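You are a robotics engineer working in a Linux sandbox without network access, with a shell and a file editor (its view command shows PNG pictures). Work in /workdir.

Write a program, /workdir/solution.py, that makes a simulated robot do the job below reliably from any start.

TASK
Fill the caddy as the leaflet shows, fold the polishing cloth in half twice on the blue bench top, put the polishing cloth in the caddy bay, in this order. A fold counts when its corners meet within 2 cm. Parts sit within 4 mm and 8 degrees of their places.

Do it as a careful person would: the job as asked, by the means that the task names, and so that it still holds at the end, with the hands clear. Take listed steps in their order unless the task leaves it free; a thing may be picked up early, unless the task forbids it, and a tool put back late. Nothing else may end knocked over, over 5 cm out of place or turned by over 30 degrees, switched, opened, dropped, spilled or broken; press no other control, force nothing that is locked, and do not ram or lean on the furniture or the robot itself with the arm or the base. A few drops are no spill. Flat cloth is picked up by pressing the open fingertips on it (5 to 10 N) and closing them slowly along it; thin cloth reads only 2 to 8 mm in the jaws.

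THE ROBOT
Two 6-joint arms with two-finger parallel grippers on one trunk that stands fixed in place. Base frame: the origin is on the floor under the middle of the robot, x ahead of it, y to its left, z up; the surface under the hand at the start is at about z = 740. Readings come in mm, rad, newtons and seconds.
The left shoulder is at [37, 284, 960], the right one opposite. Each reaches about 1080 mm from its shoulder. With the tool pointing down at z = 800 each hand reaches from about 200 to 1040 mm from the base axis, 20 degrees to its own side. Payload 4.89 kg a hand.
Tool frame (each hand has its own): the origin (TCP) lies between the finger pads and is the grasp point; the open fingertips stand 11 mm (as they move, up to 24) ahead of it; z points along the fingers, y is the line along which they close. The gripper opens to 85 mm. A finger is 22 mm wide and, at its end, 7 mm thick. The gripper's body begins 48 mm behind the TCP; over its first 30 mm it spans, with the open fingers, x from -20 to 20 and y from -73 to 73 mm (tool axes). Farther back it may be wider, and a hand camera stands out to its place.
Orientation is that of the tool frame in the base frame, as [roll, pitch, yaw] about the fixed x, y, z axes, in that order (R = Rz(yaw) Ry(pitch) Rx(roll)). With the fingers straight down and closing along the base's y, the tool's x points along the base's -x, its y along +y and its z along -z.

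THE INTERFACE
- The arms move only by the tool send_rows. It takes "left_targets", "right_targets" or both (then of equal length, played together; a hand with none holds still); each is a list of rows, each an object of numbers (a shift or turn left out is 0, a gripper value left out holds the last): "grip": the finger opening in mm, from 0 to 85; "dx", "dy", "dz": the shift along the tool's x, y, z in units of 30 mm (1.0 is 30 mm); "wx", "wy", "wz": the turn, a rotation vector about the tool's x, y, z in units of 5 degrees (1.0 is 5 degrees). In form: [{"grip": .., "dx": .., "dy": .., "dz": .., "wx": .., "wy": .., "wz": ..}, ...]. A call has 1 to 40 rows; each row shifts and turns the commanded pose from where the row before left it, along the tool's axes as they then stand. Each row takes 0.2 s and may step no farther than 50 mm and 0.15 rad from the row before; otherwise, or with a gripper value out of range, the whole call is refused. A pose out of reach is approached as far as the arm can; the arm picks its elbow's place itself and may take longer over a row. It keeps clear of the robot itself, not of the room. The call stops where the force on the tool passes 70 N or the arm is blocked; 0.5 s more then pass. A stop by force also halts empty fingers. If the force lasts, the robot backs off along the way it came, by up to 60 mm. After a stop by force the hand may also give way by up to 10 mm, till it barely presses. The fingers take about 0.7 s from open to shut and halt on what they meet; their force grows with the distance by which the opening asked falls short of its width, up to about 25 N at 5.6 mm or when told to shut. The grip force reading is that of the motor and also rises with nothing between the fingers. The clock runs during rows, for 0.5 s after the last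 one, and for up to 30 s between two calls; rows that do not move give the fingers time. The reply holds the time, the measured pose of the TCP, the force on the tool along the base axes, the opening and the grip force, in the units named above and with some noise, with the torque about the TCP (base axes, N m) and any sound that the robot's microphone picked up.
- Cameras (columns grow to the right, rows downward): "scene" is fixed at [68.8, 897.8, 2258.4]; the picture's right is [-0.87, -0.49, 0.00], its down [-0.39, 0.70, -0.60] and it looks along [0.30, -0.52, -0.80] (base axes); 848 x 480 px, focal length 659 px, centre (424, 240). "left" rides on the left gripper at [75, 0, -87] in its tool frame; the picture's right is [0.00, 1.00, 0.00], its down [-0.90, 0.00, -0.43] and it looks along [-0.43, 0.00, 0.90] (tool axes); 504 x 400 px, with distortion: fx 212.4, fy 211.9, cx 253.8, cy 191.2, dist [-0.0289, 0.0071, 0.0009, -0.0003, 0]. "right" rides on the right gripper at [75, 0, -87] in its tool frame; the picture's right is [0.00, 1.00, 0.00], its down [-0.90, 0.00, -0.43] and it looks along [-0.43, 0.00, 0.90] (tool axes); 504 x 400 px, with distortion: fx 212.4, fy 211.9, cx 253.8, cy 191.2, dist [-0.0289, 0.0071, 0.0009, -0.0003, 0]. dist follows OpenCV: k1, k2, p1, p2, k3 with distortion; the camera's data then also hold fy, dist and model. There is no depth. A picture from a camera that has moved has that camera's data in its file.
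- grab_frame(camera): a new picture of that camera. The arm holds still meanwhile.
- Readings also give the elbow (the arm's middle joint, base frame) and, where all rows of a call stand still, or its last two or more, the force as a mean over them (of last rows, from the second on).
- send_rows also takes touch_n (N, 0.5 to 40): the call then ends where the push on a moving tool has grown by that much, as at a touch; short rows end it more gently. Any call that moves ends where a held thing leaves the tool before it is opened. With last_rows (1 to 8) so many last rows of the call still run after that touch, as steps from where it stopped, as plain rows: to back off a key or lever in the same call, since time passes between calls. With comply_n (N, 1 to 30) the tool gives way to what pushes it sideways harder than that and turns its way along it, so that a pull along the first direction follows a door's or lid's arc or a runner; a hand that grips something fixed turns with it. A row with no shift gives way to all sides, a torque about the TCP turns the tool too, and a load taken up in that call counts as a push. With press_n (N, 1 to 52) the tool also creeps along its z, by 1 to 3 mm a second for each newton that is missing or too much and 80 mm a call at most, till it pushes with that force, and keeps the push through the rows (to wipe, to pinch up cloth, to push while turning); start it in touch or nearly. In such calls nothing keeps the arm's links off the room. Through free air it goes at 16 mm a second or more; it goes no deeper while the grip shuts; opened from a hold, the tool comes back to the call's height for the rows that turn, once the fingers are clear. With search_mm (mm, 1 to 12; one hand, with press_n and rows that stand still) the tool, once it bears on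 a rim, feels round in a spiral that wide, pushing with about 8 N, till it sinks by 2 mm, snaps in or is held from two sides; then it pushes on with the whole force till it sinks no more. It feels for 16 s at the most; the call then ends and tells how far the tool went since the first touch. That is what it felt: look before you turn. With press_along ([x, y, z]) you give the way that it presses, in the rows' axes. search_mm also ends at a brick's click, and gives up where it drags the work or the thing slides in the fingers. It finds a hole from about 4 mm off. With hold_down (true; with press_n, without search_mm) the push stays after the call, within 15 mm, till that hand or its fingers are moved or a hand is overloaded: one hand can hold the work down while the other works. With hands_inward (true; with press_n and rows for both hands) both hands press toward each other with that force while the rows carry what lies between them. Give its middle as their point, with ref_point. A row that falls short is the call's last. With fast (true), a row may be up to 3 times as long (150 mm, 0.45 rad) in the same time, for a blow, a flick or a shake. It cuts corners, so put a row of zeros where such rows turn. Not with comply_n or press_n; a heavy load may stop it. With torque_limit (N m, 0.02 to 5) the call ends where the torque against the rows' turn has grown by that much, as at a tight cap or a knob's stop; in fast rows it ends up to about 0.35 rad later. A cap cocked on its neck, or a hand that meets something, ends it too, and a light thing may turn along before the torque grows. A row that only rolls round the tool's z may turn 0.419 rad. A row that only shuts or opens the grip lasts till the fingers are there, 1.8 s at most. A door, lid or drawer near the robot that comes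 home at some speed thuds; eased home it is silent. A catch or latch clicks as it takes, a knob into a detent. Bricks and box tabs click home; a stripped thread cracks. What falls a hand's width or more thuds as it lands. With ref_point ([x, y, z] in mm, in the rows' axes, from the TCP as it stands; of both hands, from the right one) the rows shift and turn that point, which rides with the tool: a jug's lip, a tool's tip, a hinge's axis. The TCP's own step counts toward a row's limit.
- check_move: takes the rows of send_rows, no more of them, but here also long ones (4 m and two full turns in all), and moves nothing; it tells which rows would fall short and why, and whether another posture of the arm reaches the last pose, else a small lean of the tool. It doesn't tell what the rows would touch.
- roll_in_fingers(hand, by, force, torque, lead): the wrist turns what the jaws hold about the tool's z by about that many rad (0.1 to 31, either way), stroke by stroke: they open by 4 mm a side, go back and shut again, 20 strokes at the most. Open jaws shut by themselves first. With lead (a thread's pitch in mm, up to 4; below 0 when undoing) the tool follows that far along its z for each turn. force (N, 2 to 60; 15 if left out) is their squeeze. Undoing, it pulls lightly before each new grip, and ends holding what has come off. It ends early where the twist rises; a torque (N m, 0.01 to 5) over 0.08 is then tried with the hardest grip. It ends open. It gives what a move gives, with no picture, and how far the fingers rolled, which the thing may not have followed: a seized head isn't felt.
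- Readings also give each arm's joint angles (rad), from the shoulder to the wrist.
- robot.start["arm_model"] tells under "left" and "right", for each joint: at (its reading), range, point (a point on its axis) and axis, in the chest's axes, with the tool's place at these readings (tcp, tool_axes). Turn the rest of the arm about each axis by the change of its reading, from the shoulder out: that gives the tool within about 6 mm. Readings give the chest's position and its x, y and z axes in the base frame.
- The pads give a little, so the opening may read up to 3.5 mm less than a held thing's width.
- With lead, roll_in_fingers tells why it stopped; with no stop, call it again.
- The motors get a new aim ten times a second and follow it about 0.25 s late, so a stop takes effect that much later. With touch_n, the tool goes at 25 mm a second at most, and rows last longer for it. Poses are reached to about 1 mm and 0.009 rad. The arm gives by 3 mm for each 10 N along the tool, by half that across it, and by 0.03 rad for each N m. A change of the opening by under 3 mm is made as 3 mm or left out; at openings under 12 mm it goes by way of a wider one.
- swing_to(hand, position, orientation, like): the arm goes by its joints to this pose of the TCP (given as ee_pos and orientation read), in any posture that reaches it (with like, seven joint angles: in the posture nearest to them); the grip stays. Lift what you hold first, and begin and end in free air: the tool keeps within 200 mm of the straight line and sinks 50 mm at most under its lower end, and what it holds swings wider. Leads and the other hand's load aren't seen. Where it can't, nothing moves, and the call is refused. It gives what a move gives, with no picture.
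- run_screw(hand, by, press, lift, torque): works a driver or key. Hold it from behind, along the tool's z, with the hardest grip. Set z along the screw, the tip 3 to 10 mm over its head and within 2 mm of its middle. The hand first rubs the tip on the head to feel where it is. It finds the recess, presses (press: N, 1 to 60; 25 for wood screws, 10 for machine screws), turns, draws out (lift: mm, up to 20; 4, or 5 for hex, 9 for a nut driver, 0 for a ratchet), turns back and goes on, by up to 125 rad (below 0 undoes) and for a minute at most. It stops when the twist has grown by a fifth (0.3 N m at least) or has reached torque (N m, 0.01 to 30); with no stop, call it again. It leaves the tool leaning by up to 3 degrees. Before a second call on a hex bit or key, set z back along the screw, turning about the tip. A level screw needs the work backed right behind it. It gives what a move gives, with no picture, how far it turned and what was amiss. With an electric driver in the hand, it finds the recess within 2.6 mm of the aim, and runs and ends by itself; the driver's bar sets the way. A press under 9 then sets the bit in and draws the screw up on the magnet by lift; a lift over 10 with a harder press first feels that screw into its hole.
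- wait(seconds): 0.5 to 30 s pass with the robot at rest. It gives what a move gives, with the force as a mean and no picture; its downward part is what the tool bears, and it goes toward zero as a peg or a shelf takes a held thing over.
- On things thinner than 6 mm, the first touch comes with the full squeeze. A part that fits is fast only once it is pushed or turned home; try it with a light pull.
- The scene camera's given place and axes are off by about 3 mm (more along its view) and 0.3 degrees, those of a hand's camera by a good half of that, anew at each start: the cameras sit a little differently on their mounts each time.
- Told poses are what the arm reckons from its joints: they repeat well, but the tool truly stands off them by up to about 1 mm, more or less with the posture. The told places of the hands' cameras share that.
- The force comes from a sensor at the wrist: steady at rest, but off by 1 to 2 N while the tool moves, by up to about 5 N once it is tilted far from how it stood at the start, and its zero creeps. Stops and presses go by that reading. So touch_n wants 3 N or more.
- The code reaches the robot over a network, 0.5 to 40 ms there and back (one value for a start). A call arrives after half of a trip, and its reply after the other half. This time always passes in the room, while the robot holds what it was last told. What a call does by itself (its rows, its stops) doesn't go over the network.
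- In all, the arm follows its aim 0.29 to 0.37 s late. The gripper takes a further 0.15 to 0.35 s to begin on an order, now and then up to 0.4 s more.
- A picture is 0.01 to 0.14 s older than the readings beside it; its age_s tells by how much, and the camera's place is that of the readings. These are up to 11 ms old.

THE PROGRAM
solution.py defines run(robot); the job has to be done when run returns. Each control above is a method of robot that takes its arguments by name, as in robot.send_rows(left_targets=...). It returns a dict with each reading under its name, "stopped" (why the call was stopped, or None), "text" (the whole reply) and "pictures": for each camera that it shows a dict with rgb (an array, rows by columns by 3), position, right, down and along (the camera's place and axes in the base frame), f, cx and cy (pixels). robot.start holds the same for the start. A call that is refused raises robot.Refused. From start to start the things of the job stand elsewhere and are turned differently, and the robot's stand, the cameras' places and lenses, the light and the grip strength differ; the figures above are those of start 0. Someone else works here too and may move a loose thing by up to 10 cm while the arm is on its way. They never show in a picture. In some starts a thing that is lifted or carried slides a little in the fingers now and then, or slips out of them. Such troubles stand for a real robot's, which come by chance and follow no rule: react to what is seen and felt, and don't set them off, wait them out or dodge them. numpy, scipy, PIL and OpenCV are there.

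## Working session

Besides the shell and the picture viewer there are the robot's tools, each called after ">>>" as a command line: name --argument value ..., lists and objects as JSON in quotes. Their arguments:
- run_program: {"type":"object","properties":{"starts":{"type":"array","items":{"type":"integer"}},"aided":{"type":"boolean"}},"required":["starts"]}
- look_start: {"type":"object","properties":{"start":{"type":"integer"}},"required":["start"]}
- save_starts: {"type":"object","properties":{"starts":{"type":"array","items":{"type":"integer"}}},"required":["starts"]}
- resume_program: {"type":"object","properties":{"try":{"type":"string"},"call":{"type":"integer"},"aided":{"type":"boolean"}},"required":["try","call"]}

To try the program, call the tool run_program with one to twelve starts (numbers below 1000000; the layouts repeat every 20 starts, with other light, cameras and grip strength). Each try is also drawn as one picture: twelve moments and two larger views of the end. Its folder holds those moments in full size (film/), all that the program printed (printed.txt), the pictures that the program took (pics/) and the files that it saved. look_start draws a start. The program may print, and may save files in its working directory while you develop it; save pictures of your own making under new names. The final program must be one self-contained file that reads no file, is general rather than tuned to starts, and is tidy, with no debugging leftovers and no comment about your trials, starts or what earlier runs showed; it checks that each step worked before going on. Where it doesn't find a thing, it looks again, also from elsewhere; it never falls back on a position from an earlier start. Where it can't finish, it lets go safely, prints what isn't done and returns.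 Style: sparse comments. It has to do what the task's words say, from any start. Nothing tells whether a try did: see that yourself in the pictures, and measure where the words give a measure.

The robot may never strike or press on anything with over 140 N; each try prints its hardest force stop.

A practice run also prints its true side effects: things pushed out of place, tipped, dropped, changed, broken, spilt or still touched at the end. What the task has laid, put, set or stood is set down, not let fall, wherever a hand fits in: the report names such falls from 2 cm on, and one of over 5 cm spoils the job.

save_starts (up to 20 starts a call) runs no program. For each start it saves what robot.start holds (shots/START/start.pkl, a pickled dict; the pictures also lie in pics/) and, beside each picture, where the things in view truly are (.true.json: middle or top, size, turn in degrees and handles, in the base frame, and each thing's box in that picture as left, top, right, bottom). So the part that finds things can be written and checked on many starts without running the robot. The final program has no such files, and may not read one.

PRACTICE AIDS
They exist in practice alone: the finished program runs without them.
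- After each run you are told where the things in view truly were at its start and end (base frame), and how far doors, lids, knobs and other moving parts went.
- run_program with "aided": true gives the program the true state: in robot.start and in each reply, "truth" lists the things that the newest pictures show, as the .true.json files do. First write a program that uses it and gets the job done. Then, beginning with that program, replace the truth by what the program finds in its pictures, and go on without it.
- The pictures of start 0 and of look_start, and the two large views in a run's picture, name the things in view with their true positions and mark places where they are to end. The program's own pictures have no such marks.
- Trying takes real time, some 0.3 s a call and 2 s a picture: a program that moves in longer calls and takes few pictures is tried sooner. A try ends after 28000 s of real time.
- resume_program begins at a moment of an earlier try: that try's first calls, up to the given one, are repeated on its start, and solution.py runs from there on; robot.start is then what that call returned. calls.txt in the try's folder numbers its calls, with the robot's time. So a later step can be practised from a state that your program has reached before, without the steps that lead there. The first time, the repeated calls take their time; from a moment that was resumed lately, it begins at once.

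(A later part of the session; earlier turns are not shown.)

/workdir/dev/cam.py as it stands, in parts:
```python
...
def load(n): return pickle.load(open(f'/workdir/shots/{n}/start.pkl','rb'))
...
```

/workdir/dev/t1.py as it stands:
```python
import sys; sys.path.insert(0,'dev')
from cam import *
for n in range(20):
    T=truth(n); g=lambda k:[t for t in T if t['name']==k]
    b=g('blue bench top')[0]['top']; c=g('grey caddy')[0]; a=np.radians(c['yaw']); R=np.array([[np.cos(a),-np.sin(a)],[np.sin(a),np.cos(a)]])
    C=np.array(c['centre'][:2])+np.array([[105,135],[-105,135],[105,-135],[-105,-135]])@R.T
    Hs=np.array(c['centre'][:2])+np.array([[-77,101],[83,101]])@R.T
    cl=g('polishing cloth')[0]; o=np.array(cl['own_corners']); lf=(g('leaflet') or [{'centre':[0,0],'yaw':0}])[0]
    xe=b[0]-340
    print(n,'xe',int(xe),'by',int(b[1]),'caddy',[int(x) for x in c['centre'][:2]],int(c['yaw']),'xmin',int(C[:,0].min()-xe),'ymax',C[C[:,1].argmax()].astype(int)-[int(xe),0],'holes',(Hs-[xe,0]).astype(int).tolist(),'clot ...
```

View /workdir/v/s.png

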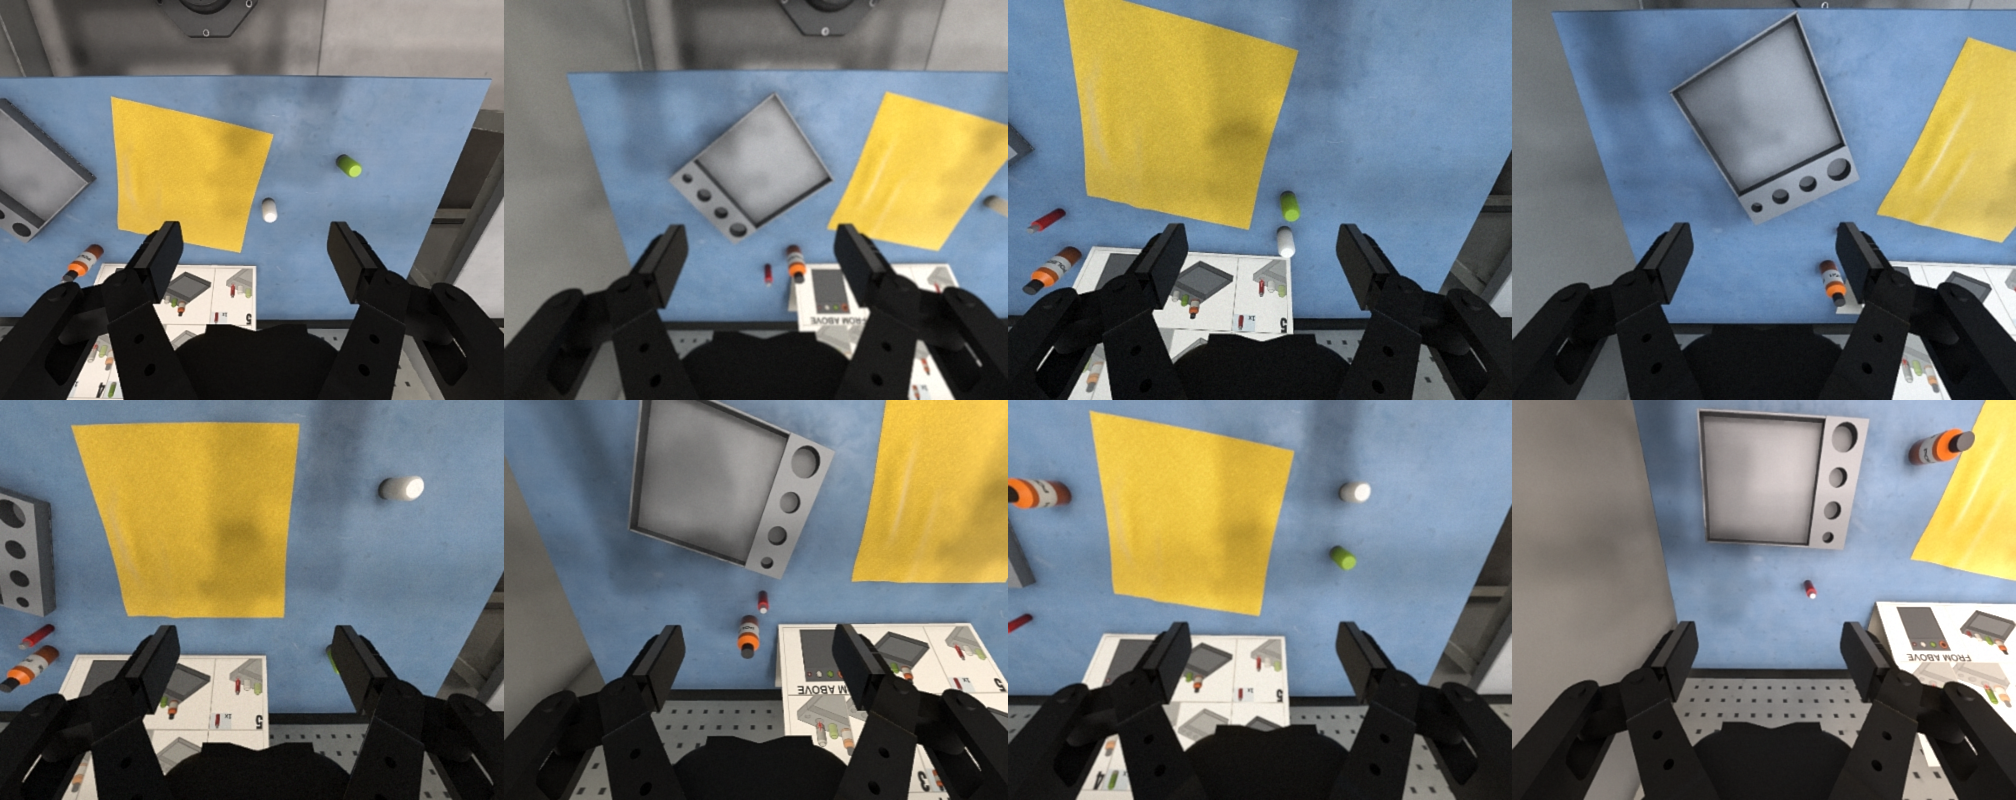

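```bash
cd /workdir && ls && ls dev runs | head -120
```

```text
dev
pics
runs
shots
solution.py
start0
v
dev:
base.py
cam.py
exp1.py
exp10.py
exp11.py
exp12.py
exp13.py
exp14.py
exp15.py
exp16.py
exp17.py
exp18.py
exp19.py
exp2.py
exp20.py
exp21.py
exp22.py
exp23.py
exp3.py
exp4.py
exp5.py
exp6.py
exp7.py
exp8.py
exp9.py
sheet.py
snaps.py
t1.py
t2.py
t3.py

runs:
002_start6
003_start10
003_start12
003_start14
003_start19
004_start10
004_start12
004_start14
004_start2
005_start10
005_start12
005_start14
005_start18
006_start10
006_start12
006_start14
006_start18
006_start2
006_start7
007_start10
007_start14
007_start18
007_start3
008_start6
009_start1
009_start10
009_start19
009_start3
009_start7
010_start1
010_start19
010_start3
010_start7
011_start11
011_start14
011_start17
011_start6
011_start8
011_start9
012_start17
012_start6
012_start8
012_start9
013_start0
013_start1
013_start10
013_start13
013_start19
013_start4
014_start1
015_start0
015_start1
015_start10
015_start12
015_start13
015_start17
015_start6
015_start9
016_start10
016_start11
016_start13
016_start14
016_start17
016_start6
016_start8
016_start9
017_start0
017_start14
017_start6
018_start0
018_start10
018_start13
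018_start14
018_start15
018_start17
018_start6
018_start9
019_start6
020_start6
021_start6
022_start6
023_start11
023_start15
023_start17
023_start2
023_start6
023_start8
```

```bash
cd /workdir && wc -l dev/base.py && cat dev/cam.py && cat dev/exp23.py && grep -n "^def \|^class " dev/base.py
```

```text
859 dev/base.py
import numpy as np, cv2, pickle, json, glob
def load(n): return pickle.load(open(f'/workdir/shots/{n}/start.pkl','rb'))
def truth(n):
    out={}
    for f in sorted(glob.glob(f'/workdir/shots/{n}/pics/*.true.json')):
        for t in json.load(open(f))['things']:
            k=(t['name'],tuple(t.get('centre',t.get('top'))))
            out[k]=t
    return list(out.values())
def project(pic,P):
    d=np.asarray(P,float)-np.array(pic['position'])
    z=d@np.array(pic['along']); x=d@np.array(pic['right'])/z; y=d@np.array(pic['down'])/z
    k1,k2,p1,p2,k3=pic.get('dist',[0]*5)
    r=x*x+y*y; g=1+k1*r+k2*r*r+k3*r**3
    return np.stack([pic['f']*(x*g+2*p1*x*y+p2*(r+2*x*x))+pic['cx'], pic.get('fy',pic['f'])*(y*g+p1*(r+2*y*y)+2*p2*x*y)+pic['cy']],-1)
def run(robot):
    A = Arms(robot); F = Frame(A)
    xe = things(A.last, "blue bench top")[0]["top"][0] - 350
    park(A)
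    foldT(A, F, np.array([xe - 25, 30]), -0.15)
    foldQ(A, F, xe)
11:def unit(v):
15:def at(xy, z):
18:def turn(axis, angle):
21:def down(yaw=0.0):
24:def heading(v):
27:def wrap(a, period=2*np.pi):
31:class Arms:
101:def things(r, name):
107:def layout(robot):
112:def cloth(A):
115:def tip(w):
118:def pinch(A, h, xy, R, w, slide=(0, 0), press=7, z0=742, n=5):
126:def pinch2(A, P, Rs, w, press=7, z0=742, n=8, slide=(0, 0)):
138:class Frame:
154:def lay(A, Rs, d, L, z1=770, step=15):
159:def fold1(A, F, shift=0):
171:def spread(F):
175:def lay2(A, Rs, d, H, D, lean=0.0, zl=750, step=12, w=22):
186:def fold2(A, F, tilt, w, off, lean, D, bias=0):
206:def lay3(A, Rs, d, pts, lean=0.0, zl=752, step=15):
215:def rel(F, tag):
219:def grab2(A, F, tilt, w, off, bias=0, press=7, n=8):
233:def fold1(A, F, shift=0, w=50, bias=0, inset=20):
245:def fold2(A, F, w=74, bias=0, tilt=8, off=54, press=7):
253:def stack(A, F):
257:def rot2(v, a):
260:def slide(A, F, O1, e1, h="left"):
271:def clamp(A, T, d, lean, h="right"):
283:def press_down(A, P, Rs, w, z0, press=5, hold=2):
287:def fold1(A, F, to, w=50, bias=-2, inset=20, stretch=0, tap=False, lean=0.5):
307:def fold2(A, F, w=74, bias=-4, tilt=8, off=54, press=7):
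317:def torque(A, h):
320:def settle(A, P, Rs, w, press, z0, bal):
334:def jaws(A, hands, w0, w1, press, n=8, hold=3):
337:def ints(a):
341:def slack(h, p, R):
346:def look(A, h, xy, z=960, yaw=0.0, tag=""):
351:def fold2b(A, F, w=74, bias=-4, tilt=8, off=54, press=7, lean=0.35, stroke=True, path=PATH):
379:def carry(A, F, u, v, depth=55, side=70, w=80, press=8, h="right"):
406:def feasible(A, paths):
413:def park(A):
416:def relf(F, tag, a, b):
420:def foldA(A, F, to, s, w=50, bias=0, inset=20):
442:def foldB(A, F, e1, s, w=74, bias=-6, skew=0, tilt=8, off=54, press=7, lean=0.35, path=PATH):
465:def carryB(A, F, a, b, depth=110, side=70, w=80, press=8, h="right"):
493:def foldR(A, F, to, s, w=50, inset=20):
514:def foldB(A, F, e1, s, w=78, bias=0, tilt=8, off=54, press=7, lean=0.75, path=PATH, back=170):
540:def carryC(A, F, a, b, depth=110, side=70, w=78, press=8, h="right"):
566:def foldC(A, F, e1, xe, w=78, tilt=8, off=54, press=7, lean=0.6):
596:def clamp2(A, H, d, lean=0.7, h="right"):
610:def carryD(A, F, xe, flip, depth=40, h="right"):
637:def foldS(A, F, to, s, way=1, w=50, inset=20, press=7):
659:def corner_R(h, theta, lean, az=np.pi / 4):
665:def scoop(h, H, lean, az=np.pi / 4):
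670:def shift_strip(A, F, to, s):
680:def foldP(A, F, xe, s, lean=0.7, lean2=0.7, apex=0.95):
712:def spine_R(theta, lam):
715:def page(H, G, t, lean=0.7, apex=0.95, lam=(0, .95, .5)):
725:def foldT(A, F, corner, phi, w=50, inset=20, lean=0.25):
750:def foldQ(A, F, xe, lean=0.7, apex=0.95, over=0):
784:def jaws(A, hands, w0, w1, press, n=None, hold=2):
792:def foldT(A, F, corner, phi, w=44, inset=20, lean=0.25, press=6):
815:def clamp3(A, corner, xe, lean, az, tag=""):
832:def injaw(A, F, h, n):
836:def foldQ(A, F, xe, lean=0.65, az=0.87, over=0, lam=1.0):
```

```bash
cd /workdir && sed -n 1,153p dev/base.py
```

```text
import time, pickle
import numpy as np
import cv2
from scipy.spatial.transform import Rotation as Rot

HANDS = ("left", "right")
DOWN = np.diag([-1.0, 1.0, -1.0])
UP = np.array([0.0, 0.0, 1.0])


def unit(v):
    v = np.asarray(v, float)
    return v / np.linalg.norm(v)

def at(xy, z):
    return np.array([xy[0], xy[1], z], float)

def turn(axis, angle):
    return Rot.from_rotvec(unit(axis) * angle).as_matrix()

def down(yaw=0.0):
    return turn(UP, yaw) @ DOWN

def heading(v):
    return float(np.arctan2(v[1], v[0]))

def wrap(a, period=2*np.pi):
    return (a + period / 2) % period - period / 2


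class Arms:
    def __init__(self, robot):
        self.robot = robot
        self.last = robot.start
        self.n = 0

    def pose(self, hand):
        return (np.array(self.last[hand + "_ee_pos"], float),
                Rot.from_euler("xyz", self.last[hand + "_orientation"]).as_matrix())

    def force(self, hand):
        return np.array(self.last[hand + "_force"], float)

    def opening(self, hand):
        return self.last[hand + "_opening"]

    def send(self, rows, **kw):
        self.last = self.robot.send_rows(**{h + "_targets": r for h, r in rows.items()}, **kw)
        if "short" in self.last["text"]:
            print("   SHORT:", [l[:150] for l in self.last["text"].split("\n") if "short" in l][0])
        if self.last["stopped"]:
            "as was asked" in self.last["stopped"] or print("   stopped:", self.last["stopped"][:110])
        return self.last["stopped"]

    def rows(self, paths, step, spin=0.14):
        now = {h: self.pose(h) for h in paths}
        rows = {h: [] for h in paths}
        for k in range(max(len(p) for p in paths.values())):
            goal = {h: p[min(k, len(p) - 1)] for h, p in paths.items()}
            spins = {h: Rot.from_matrix(now[h][1].T @ goal[h][1]).as_rotvec() for h in paths}
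            n = max(max(np.linalg.norm(goal[h][0] - now[h][0]) / step, np.linalg.norm(spins[h]) / spin) for h in paths)
            n = max(1, int(np.ceil(n - 1e-6)))
            for h in paths:
                p, R = now[h]
                for i in range(n):
                    d = R.T @ (goal[h][0] - p) / n / 30
                    w = np.degrees(spins[h]) / n / 5
                    row = dict(zip(("dx", "dy", "dz", "wx", "wy", "wz"), map(float, (*d, *w))))
                    if len(goal[h]) > 2:
                        row["grip"] = float(goal[h][2])
                    rows[h].append(row)
                    R = R @ Rot.from_rotvec(spins[h] / n).as_matrix()
                now[h] = goal[h][:2]
        return rows

    def go(self, paths, step=45, **kw):
        rows = self.rows(paths, step)
        n = len(next(iter(rows.values())))
        for i in range(0, n, 40):
            stop = self.send({h: r[i:i + 40] for h, r in rows.items()}, **kw)
            if stop:
                return stop

    def move(self, hand, *path, **kw):
        return self.go({hand: list(path)}, **kw)

    def grip(self, hands, width):
        self.send({h: [{"grip": float(width)}] for h in hands})

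    def snap(self, cam, tag=""):
        r = self.robot.grab_frame(camera=cam)
        self.n += 1
        pickle.dump(r, open(f"snap{self.n:02d}_{cam}{tag}.pkl", "wb"))
        self.truth = r.get("truth")
        return r

    def say(self, tag, hands=HANDS):
        print(f"[{self.last['time']:.1f}] {tag}", *[f"| {h[0]} {self.last[h+'_ee_pos']} F{self.last[h+'_force']} o{self.last[h+'_opening']} g{self.last[h+'_grip_force']}" for h in hands])


def things(r, name):
    t = r["truth"]
    if isinstance(t, dict): t = t["things"]
    return [x for x in t if x["name"] == name]

LAYOUT = {621:0,595:1,754:2,636:3,506:4,507:5,447:6,599:7,576:8,482:9,582:10,559:11,558:13,552:14,553:15,561:16,449:17,564:19}
def layout(robot):
    c = things(robot.start, "grey caddy")[0]["centre"]
    if int(c[0]) == 505: return 12 if c[1] > -280 else 18
    return LAYOUT[int(c[0])]

def cloth(A):
    return things(A.last, "polishing cloth")[0]

def tip(w):
    return float(np.interp(w, [0, 20, 40, 55, 70, 85], [24.3, 24, 22.5, 20.3, 16.6, 11]))

def pinch(A, h, xy, R, w, slide=(0, 0), press=7, z0=742, n=5):
    A.move(h, (at(xy, 850), R, w), (at(xy, z0 + tip(w) + 8), R, w))
    A.move(h, (at(xy, 745), R), step=3, touch_n=3)
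    zt = A.pose(h)[0][2]
    d = R.T @ at(slide, 0) / 30 / n
    A.send({h: [{}] + [{"grip": float(g), "dx": d[0], "dy": d[1], "dz": d[2]} for g in np.linspace(w, 0, n + 1)[1:]] + [{}] * 3}, press_n=press)
    A.say(f"pinched, touch z {zt}", [h])

def pinch2(A, P, Rs, w, press=7, z0=742, n=8, slide=(0, 0)):
    A.go({h: [(at(P[h], 860), Rs[h], w), (at(P[h], z0 + tip(w) + 6), Rs[h], w)] for h in P})
    for h in P:
        A.move(h, (at(P[h], 745), Rs[h]), step=3, touch_n=3)
    zt = [float(A.pose(h)[0][2]) for h in P]
    rows = {}
    for h in P:
        d = Rs[h].T @ at(slide, 0) / 30 / n
        rows[h] = [{}] + [{"grip": float(g), "dx": d[0], "dy": d[1], "dz": d[2]} for g in np.linspace(w, 0, n + 1)[1:]] + [{}] * 3
    A.send(rows, press_n=press)
    print("pinch", zt, [A.opening(h) for h in P])

class Frame:
    def __init__(self, A):
        self.A = A
        own = np.array(cloth(A)["own_corners"])[:, :2]
        self.m = m = own.mean(0)
        self.idx = [int(np.argmax((own - m) @ s)) for s in ([-1, 1], [-1, -1], [1, 1], [1, -1])]
        NL, NR, FL, FR = self.c = own[self.idx]
        self.u = unit(FL + FR - NL - NR); self.v = np.array([-self.u[1], self.u[0]])
    def loc(self, o):
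        return str([[int(round((p[:2] - self.m) @ self.u)), int(round((p[:2] - self.m) @ self.v)), int(p[2])-740] for p in np.array(o)]).replace(" ", "")
    def own(self):
        return np.array(cloth(self.A)["own_corners"])[self.idx]
    def show(self, tag, full=False):
        c = cloth(self.A)
        print(tag, self.loc(self.own()), c["top_z"], c["lies_open"], self.loc(c["corners"]) if full else "")
```

```bash
cd /workdir && sed -n '206,214p;253,270p;317,350p;406,419p;596,636p;659,679p;712,724p;784,859p' dev/base.py
```

```text
def lay3(A, Rs, d, pts, lean=0.0, zl=752, step=15):
    ax = np.cross(UP, at(d, 0))
    T = {h: (A.pose(h)[0] + 24 * A.pose(h)[1][:, 2])[:2] for h in Rs}
    def pose(h, s, z, a):
        R = turn(ax, a) @ Rs[h]
        return at(T[h] + d * s, z) - 24 * R[:, 2], R
    A.go({h: [pose(h, s, zl + z, lean * k) for s, z, k in pts] for h in Rs}, step=step)
    return {h: pose(h, pts[-1][0], zl + pts[-1][1], lean) for h in Rs}

def stack(A, F):
    O = F.own()[:, :2].mean(0); g = np.array(cloth(A)["centre"])[:2]
    return O, unit(g - O)

def rot2(v, a):
    return (turn(UP, a) @ at(v, 0))[:2]

def slide(A, F, O1, e1, h="left"):
    O, e = stack(A, F)
    a = wrap(heading(e1) - heading(e))
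    y1 = wrap(heading(e1), np.pi / 2)
    g, g1 = O + 120 * e, O1 + 120 * e1
    A.move(h, (at(g, 860), down(y1 - a), 75), (at(g, 775), down(y1 - a), 75))
    A.move(h, (at(g, 745), down(y1 - a)), step=3, touch_n=3)
    z = A.pose(h)[0][2]
    A.move(h, (at(g1, z), down(y1)), step=8, press_n=3)
    A.move(h, (at(g1, 860), down(y1)))

def torque(A, h):
    return np.array(A.last[h + "_wrist_torque"], float)

def settle(A, P, Rs, w, press, z0, bal):
    A.go({h: [(at(P[h], z0 + tip(w) + 30), Rs[h], w), (at(P[h], z0 + tip(w) + 9), Rs[h], w)] for h in P})
    T0 = {h: torque(A, h) for h in P}
    for h in P:
        A.move(h, (at(P[h], 745), Rs[h]), step=3, touch_n=3)
    A.send({h: [{}] * 4 for h in P}, press_n=press)
    log = []
    for k in range(1 + bal):
        t = {h: float((torque(A, h) - T0[h]) @ Rs[h][:, 0]) for h in P}
        log.append([round(t[h] / (w / 2000 + .0035), 1) for h in P])
        if k < bal:
            A.send({h: [{"wx": float(np.degrees(0.036 * t[h]) / 5)}, {}, {}] for h in P}, press_n=press)
    return log

def jaws(A, hands, w0, w1, press, n=8, hold=3):
    A.send({h: [{}] + [{"grip": float(g)} for g in np.linspace(w0, w1, n + 1)[1:]] + [{}] * hold for h in hands}, press_n=press)

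def ints(a):
    return str([int(round(x)) for x in a]).replace(" ", "")

BASE = {"left": np.array([60.0, 420.0]), "right": np.array([60.0, -420.0])}
def slack(h, p, R):
    W = p - 242 * R[:, 2]
    r = np.sqrt(np.sum((W[:2] - BASE[h]) ** 2) - 133 ** 2)
    return 817 - np.hypot(r - 100, W[2] - 960)

def look(A, h, xy, z=960, yaw=0.0, tag=""):
    R = down(yaw)
    A.move(h, (at(xy, z) - 50 * R[:, 0], R, 85))
    A.snap(h, tag)

def feasible(A, paths):
    rows = A.rows(paths, 400, 1.0)
    r = A.robot.check_move(**{h + "_targets": x for h, x in rows.items()})
    bad = [str(r[k])[:90] for k in r if "fall short" in k]
    if bad: print("  no:", bad[0])
    return not bad

def park(A):
    A.go({h: [(at([450, 330 * s], 980), down(0), 85)] for h, s in zip(HANDS, (1, -1))})

def relf(F, tag, a, b):
    o = F.own(); o = o - [*o[:, :2].mean(0), 740]
    print(tag, "a", ints(o[:, :2] @ a), "b", ints(o[:, :2] @ b), "z", ints(o[:, 2]), "S", int(spread(F)), "top", int(cloth(F.A)["top_z"]) - 740)

def clamp2(A, H, d, lean=0.7, h="right"):
    d3 = at(d, 0)
    R = turn(np.cross(UP, -d3), lean) @ down(heading(d) - np.pi / 2)
    n = np.cos(lean) * d3 + np.sin(lean) * UP
    def pose(s, z, w):
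        return at(H + s * d, z) - tip(w) * R[:, 2] + n * w / 2, R, w
    A.move(h, pose(-75, 840, 85), pose(-75, 703, 85), step=30)
    A.snap(h, "edge")
    A.move(h, pose(-12, 703, 85), pose(-10, 745, 85), step=10)
    for w, s in ((60, -8), (35, -5), (18, -2), (0, 0)):
        A.move(h, pose(s, 750 + s / 2, w), pose(s, 750 + s / 2, w), step=20)
    A.snap(h, "clamped")
    return R

def carryD(A, F, xe, flip, depth=40, h="right"):
    d = unit([1, 1]); s = rot2(d, np.pi / 2)
    H = np.array([xe - 7, 90])
    slide(A, F, H - depth * d, d)
    A.move("left", (at([520, 520], 980), down(0), 85))
    relf(F, "edge", d, s)
    R = clamp2(A, H, d)
    Rv = down(heading(d) - np.pi / 2)
    A.move(h, (A.pose(h)[0] + at(15 * d, 30), R), (at(H + 90 * d, 900), Rv), (at(H + 170 * d, 985), Rv), step=15)
    print(A.opening(h), end=" "); relf(F, "hang", d, s)
    cad = things(A.robot.start, "grey caddy")[0]; y = np.radians(cad["yaw"])
    bay = np.array(cad["centre"][:2]) + rot2([0, -32.5], y)
    drag = d if flip else -d
    da = min((wrap(y + k * np.pi / 4 - heading(drag)) for k in (1, 3)), key=abs)
    drag, Rv = rot2(drag, da), turn(UP, da) @ Rv
    A.move(h, (at(bay - 170 * drag, 1040), Rv), (at(bay - 170 * drag, 965), Rv), step=25)
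    A.snap(h, "over")
    E = lay3(A, {h: Rv}, drag, [(40, 175, 0), (110, 135, .2), (170, 85, .5), (220, 35, .8), (255, 0, 1)], 0.5, zl=756, step=12)[h]
    A.snap(h, "down")
    A.grip([h], 20)
    A.move(h, (E[0] - 50 * E[1][:, 2], E[1]), (E[0] + 130 * UP, Rv), step=15)
    print("flip", flip, cloth(A)["lies_open"], end=" "); relf(F, "carried", drag, rot2(drag, np.pi / 2))
    look(A, h, bay, 930, heading(-Rv[:, 0]), "end")

SIDE = {"left": 1, "right": -1}
X, Y = np.eye(2)

def corner_R(h, theta, lean, az=np.pi / 4):
    # theta: 0 at the clamp, pi when turned over
    S = SIDE[h]; d = rot2(X, -S * az)
    R = turn(np.cross(UP, -at(d, 0)), np.pi / 2 - (np.pi / 2 - lean) * (1 - 2 * theta / np.pi)) @ down(heading(d) - S * np.pi / 2)
    return turn([0, 1, 0], theta) @ R, d

def scoop(h, H, lean, az=np.pi / 4):
    R, d = corner_R(h, 0, lean, az)
    n = np.cos(lean) * at(d, 0) + np.sin(lean) * UP
    return lambda s, z, w: (at(H + s * d, z) - tip(w) * R[:, 2] + n * w / 2, R, w)

def shift_strip(A, F, to, s):
    o = F.own()[:, :2]; u = unit(o[2] + o[3] - o[0] - o[1]); c = o.mean(0) + 79 * s * rot2(u, np.pi / 2)
    R0, R1 = down(heading(u) - np.pi / 2), down(-np.pi / 2)
    h = "left"; g = c - 50 * u
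    A.go({h: [(at(g + 150 * Y, 870), R0, 75), (at(g, 850), R0, 75), (at(g, 775), R0, 75)], "right": [(at([450, -330], 980), down(1.5), 85)]})
    A.move(h, (at(g, 745), R0), step=3, touch_n=3)
    z = A.pose(h)[0][2]
    A.move(h, (at(to - 50 * X, z), R1), step=8, press_n=3)
    A.move(h, (at(to - 50 * X, 860), R1))

def spine_R(theta, lam):
    return turn([-1, 0, 0], lam) @ down(theta)

def page(H, G, t, lean=0.7, apex=0.95, lam=(0, .95, .5)):
    th = t * np.pi; out = {}
    for h in HANDS:
        L = (G[h][0] - H[h][0]) / 2
        R = corner_R(h, th, lean)[0] if h == "right" else spine_R(th * 0.96, np.interp(t, [0, .5, .75, 1], [lam[0], lam[1], lam[1], lam[2]]))
        r = L * (1 - (1 - apex) * np.sin(th) ** 2) * (1 - 0.1 * np.sin(2 * th) ** 2)
        k = 0.5 - r * np.cos(th) / L / 2
        out[h] = at(H[h] + k * (G[h] - H[h]), 749 + 4 * t + r * np.sin(th)) - 24 * R[:, 2], R
    return out

def jaws(A, hands, w0, w1, press, n=None, hold=2):
    n = int(abs(w0 - w1) / 3.2)
    t = A.last["time"]
    A.send({h: [{"grip": float(g)} for g in np.linspace(w0, w1, n + 1)[1:]] + [{}] * hold for h in hands}, press_n=press)
    a = [A.opening(h) for h in hands]
    A.send({h: [{}] * 5 for h in hands}, press_n=1.5)
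    print(f"({A.last['time'] - t:.0f}s {a})", end="")

def foldT(A, F, corner, phi, w=44, inset=20, lean=0.25, press=6):
    u, v = F.u, F.v
    NL, NR, FL, FR = F.c
    yaw = heading(u); a, b = rot2(X, phi), rot2(Y, phi)
    R = down(yaw - np.pi / 2)
    P = {"left": (NL + FL) / 2 - inset * v, "right": (NR + FR) / 2 + inset * v}
    A.go({h: [(at(P[h], 860), R, w)] for h in P})
    settle(A, P, {h: R for h in P}, w, press, 740, 0)
    jaws(A, HANDS, w, 0, press)
    da = np.pi / 2 + phi - yaw; to = corner + 159 * a + (134 - 175) * b
    A.go({h: [(at(P[h], 800), R)] + [(at(F.m + k * (to - F.m) + rot2(P[h] - F.m, k * da), 925), turn(UP, k * da) @ R) for k in np.linspace(0, 1, 10)] for h in HANDS}, step=18)
    R = down(phi)
    T = {h: to + rot2(P[h] - F.m, da) for h in HANDS}
    def pose(h, s, z, k):
        Q = turn(-at(a, 0), k * lean * (h == "right")) @ R
        return at(T[h] + s * b, 747 + z) - 24 * Q[:, 2], Q
    A.go({h: [pose(h, *p) for p in [(0, 135, 0), (60, 115, .3), (130, 60, .7), (175, 0, 1)]] for h in HANDS}, step=15)
    A.grip(["right"], 16)
    A.move("right", pose("right", 183, 6, 1), pose("right", 215, 8, 0), pose("right", 190, 110, 0), step=12)
    F.idx = [F.idx[i] for i in (0, 2, 1, 3)]
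    relf(F, "fold1", a, b)
    print("hem", [ints(p - at(corner, 740)) for p in F.own()[:2]], end=" ")

def clamp3(A, corner, xe, lean, az, tag=""):
    d = rot2(X, az)
    rise = corner + d * (xe - 11 * np.sin(az) - 3.5 - corner[0]) / d[0]
    reach = np.linalg.norm(rise - corner); depth = min(reach / np.sin(lean), reach + 16)
    f = scoop("right", corner, lean, az)
    top = f(-14, 728, 85); R = top[1]
    low = 728 - (reach + 14) / np.tan(lean)
    A.move("right", (top[0] + [20, -70, 150], R, 85), f(-14, 775, 85), step=30)
    A.move("right", top, f(reach, low, 85), step=10)
    A.snap("right", "edge")
    A.move("right", f(reach, 730, 85), f(reach + 2, 749, 85), step=10)
    for w, k in ((60, .4), (35, .7), (18, .9), (0, 1)):
        A.move("right", *[f(reach + k * (depth - reach), 749, w)] * 2, step=20)
    A.snap("right", "clamped")
    print("depth", int(reach), int(depth), A.opening("right"), end=" ")
    return corner + depth * d

def injaw(A, F, h, n):
    p, R = A.pose(h)
    return [ints(R.T @ (c - p) - [0, 0, 24]) for c in F.own()[:n]]

def foldQ(A, F, xe, lean=0.65, az=0.87, over=0, lam=1.0):
    o = F.own()[:, :2]; near, far = o[:2].mean(0), o[2:].mean(0)
    a = unit(far - near); b = rot2(a, np.pi / 2); phi = heading(a); Z = turn(UP, phi)
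    H = {"right": clamp3(A, near, xe, lean, az), "left": A.pose("left")[0][:2]}
    print(injaw(A, F, "right", 2), "far", ints(F.own()[2:, :2].mean(0) - far), end=" ")
    near = far - 319 * a
    G = {h: H[h] + (319 - 2 * (H[h] - near) @ a + over) * a for h in HANDS}
    def pose(h, t):
        th = np.pi * np.interp(t, [0, .25, .75, 1], [0, .4, .6, 1])
        L = np.linalg.norm(G[h] - H[h]) / 2
        R = Z @ (corner_R(h, th, lean, az - phi)[0] if h == "right" else spine_R(th * 0.96, np.interp(t, [0, .3, .7, 1], [0, lam, lam, .6])))
        z = L * np.interp(t, [0, .125, .25, .5, .75, .875, 1], [0, .3, .55, .95, .62, .36, 0])
        return at(H[h] + t * (G[h] - H[h]), 749 + 3 * t + z) - 24 * R[:, 2], R
    A.go({h: [pose(h, t) for t in np.linspace(0, .625, 6)[1:]] for h in HANDS}, step=15)
    A.snap("left", "top"); A.snap("right", "top"); m = F.own()[2:, :2].mean(0) - far; print(ints(m), end=" ")
    G = {h: G[h] + m for h in HANDS}
    A.go({h: [pose(h, t) for t in (.75, .875, 1)] for h in HANDS}, step=12)
    A.snap("left", "laid"); A.snap("right", "laid"); print(ints(F.own()[2:, :2].mean(0) - far), injaw(A, F, "right", 2))
    A.grip(HANDS, 16)
    E = {h: pose(h, 1) for h in HANDS}
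    A.go({h: [(E[h][0] - 30 * E[h][1][:, 2] * [2, 2, .3], E[h][1]), (E[h][0] - 110 * E[h][1][:, 2] * [.6, .6, 1], E[h][1])] for h in HANDS}, step=12)
    print(cloth(A)["lies_open"], end=" "); relf(F, "fold2", a, b)
    A.go({"left": [(at([500, 380], 980), down(1.5), 85), (at([450, 380], 980), down(0), 85)], "right": [(at([450, -200], 980), down(0), 85)]})
    look(A, "right", F.own()[:, :2].mean(0) - 130 * a + 80 * b, 880, 0, "stack")
```

```bash
cd /workdir && python3 dev/t1.py | head -60; cat shots/0/pics/000_scene.true.json | python3 -c "
import json,sys
d=json.load(sys.stdin)
for t in d['things']: print(t)
"
```

```text
0 xe 430 by 0 caddy [621, -315] -143 xmin 25 ymax [ 193 -143] holes [[313, -349], [185, -445]] cloth 214 53 ymin -134 leaf -430 0 0
1 xe 430 by 0 caddy [595, -242] 90 xmin 30 ymax [  30 -137] holes [[64, -319], [64, -159]] cloth 259 65 ymin -120 leaf -430 0 0
2 xe 480 by 50 caddy [754, -399] 88 xmin 135 ymax [ 142 -289] holes [[170, -472], [175, -312]] cloth 270 79 ymin -100 leaf -480 0 0
3 xe 430 by 50 caddy [636, -294] 22 xmin 58 ymax [ 252 -129] holes [[96, -229], [245, -169]] cloth 198 109 ymin -78 leaf -430 0 0
4 xe 330 by 100 caddy [506, -253] -87 xmin 35 ymax [ 305 -141] holes [[272, -170], [281, -330]] cloth 276 152 ymin -34 leaf 556 207 -91
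5 xe 330 by 50 caddy [507, -255] -118 xmin 8 ymax [107 -98] holes [[302, -234], [227, -375]] cloth 245 99 ymin -85 leaf 571 -16 -89
6 xe 280 by 0 caddy [447, -310] -89 xmin 30 ymax [ 300 -202] holes [[266, -231], [269, -391]] cloth 273 57 ymin -133 leaf 571 86 -89
7 xe 430 by 100 caddy [599, -231] -62 xmin 0 ymax [238 -74] holes [[222, -115], [297, -256]] cloth 214 174 ymin -14 leaf 557 161 -93
8 xe 330 by 0 caddy [576, -442] -69 xmin 82 ymax [ 334 -295] holes [[312, -333], [370, -483]] cloth 215 56 ymin -144 leaf 568 59 -88
9 xe 330 by -50 caddy [482, -293] -84 xmin 6 ymax [ 275 -174] holes [[244, -205], [261, -364]] cloth 272 13 ymin -170 leaf 544 -103 -88
10 xe 380 by -50 caddy [582, -380] -29 xmin 44 ymax [ 175 -211] holes [[183, -254], [323, -331]] cloth 207 38 ymin -158 leaf 555 -33 -95
11 xe 330 by -50 caddy [559, -467] -4 xmin 114 ymax [ 133 -325] holes [[159, -360], [318, -372]] cloth 244 20 ymin -172 leaf 579 -50 -90
12 xe 280 by 50 caddy [505, -255] -19 xmin 81 ymax [169 -93] holes [[185, -134], [336, -186]] cloth 228 136 ymin -22 leaf 579 50 -90
13 xe 380 by -50 caddy [558, -399] 39 xmin 11 ymax [ 174 -228] holes [[54, -368], [178, -268]] cloth 224 25 ymin -157 leaf 569 -46 -92
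14 xe 330 by 0 caddy [552, -279] 4 xmin 107 ymax [ 317 -137] holes [[138, -183], [297, -172]] cloth 245 49 ymin -135 leaf 559 -26 -87
15 xe 380 by -50 caddy [553, -351] -168 xmin 42 ymax [ 247 -197] holes [[269, -433], [112, -467]] cloth 272 11 ymin -174 leaf -380 0 0
16 xe 330 by 50 caddy [561, -356] -3 xmin 119 ymax [ 133 -215] holes [[159, -251], [319, -259]] cloth 241 113 ymin -67 leaf 570 88 -91
17 xe 280 by -50 caddy [449, -342] -79 xmin 16 ymax [ 281 -213] holes [[253, -247], [283, -404]] cloth 245 -1 ymin -185 leaf 564 -66 -93
18 xe 330 by 0 caddy [505, -315] -84 xmin 29 ymax [ 298 -196] holes [[267, -227], [284, -386]] cloth 234 31 ymin -156 leaf 559 101 -87
19 xe 380 by 100 caddy [564, -167] -99 xmin 34 ymax [ 67 -42] holes [[295, -106], [270, -264]] cloth 186 143 ymin -42 leaf 573 109 -91
{'name': 'grey caddy', 'centre': [621.0, -315.0, 755.0], 'size': [210.0, 270.0, 30.0], 'yaw': -143.0, 'tilt': 0, 'foot_top_z': [740.0, 770.0], 'box': [421, 151, 505, 227]}
{'name': 'polish bottle', 'centre': [828.0, -213.0, 789.0], 'size': [40.0, 40.0, 98.0], 'yaw': -179.0, 'tilt': 0, 'foot_top_z': [740.0, 838.0]}
{'name': 'felt dauber', 'centre': [582.0, 395.0, 772.0], 'size': [30.0, 30.0, 64.0], 'yaw': 178.0, 'tilt': 0, 'foot_top_z': [740.0, 804.0], 'box': [334, 372, 349, 393]}
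{'name': 'felt dauber', 'centre': [685.0, 239.0, 772.0], 'size': [30.0, 30.0, 64.0], 'yaw': -124.0, 'tilt': 0, 'foot_top_z': [740.0, 804.0], 'box': [335, 306, 349, 327]}
{'name': 'hole gauge', 'centre': [882.0, -277.0, 771.0], 'size': [20.0, 20.0, 63.0], 'yaw': 75.0, 'tilt': 0, 'foot_top_z': [740.0, 803.0], 'box': [378, 155, 385, 165]}
{'name': 'polishing cloth', 'centre': [644.0, 53.0, 741.0], 'corners': [[455.0, -65.0, 741.0], [761.0, -134.0, 741.0], [834.0, 170.0, 742.0], [527.0, 245.0, 741.0]], 'top_z': 751.0, 'own_corners': [[527.0, 245.0, 741.0], [455.0, -65.0, 741.0], [761.0, -134.0, 741.0], [834.0, 170.0, 742.0]], 'lies_open': 0.99, 'box': [312, 231, 473, 350]}
{'name': 'blue bench top', 'top': [770.0, 0.0, 740.0], 'size': [1280.0, 680.0], 'yaw': 90.0}
{'name': 'caddy bay', 'top': [601.0, -290.0, 744.0], 'size': [200.0, 195.0], 'yaw': 37.0}
```

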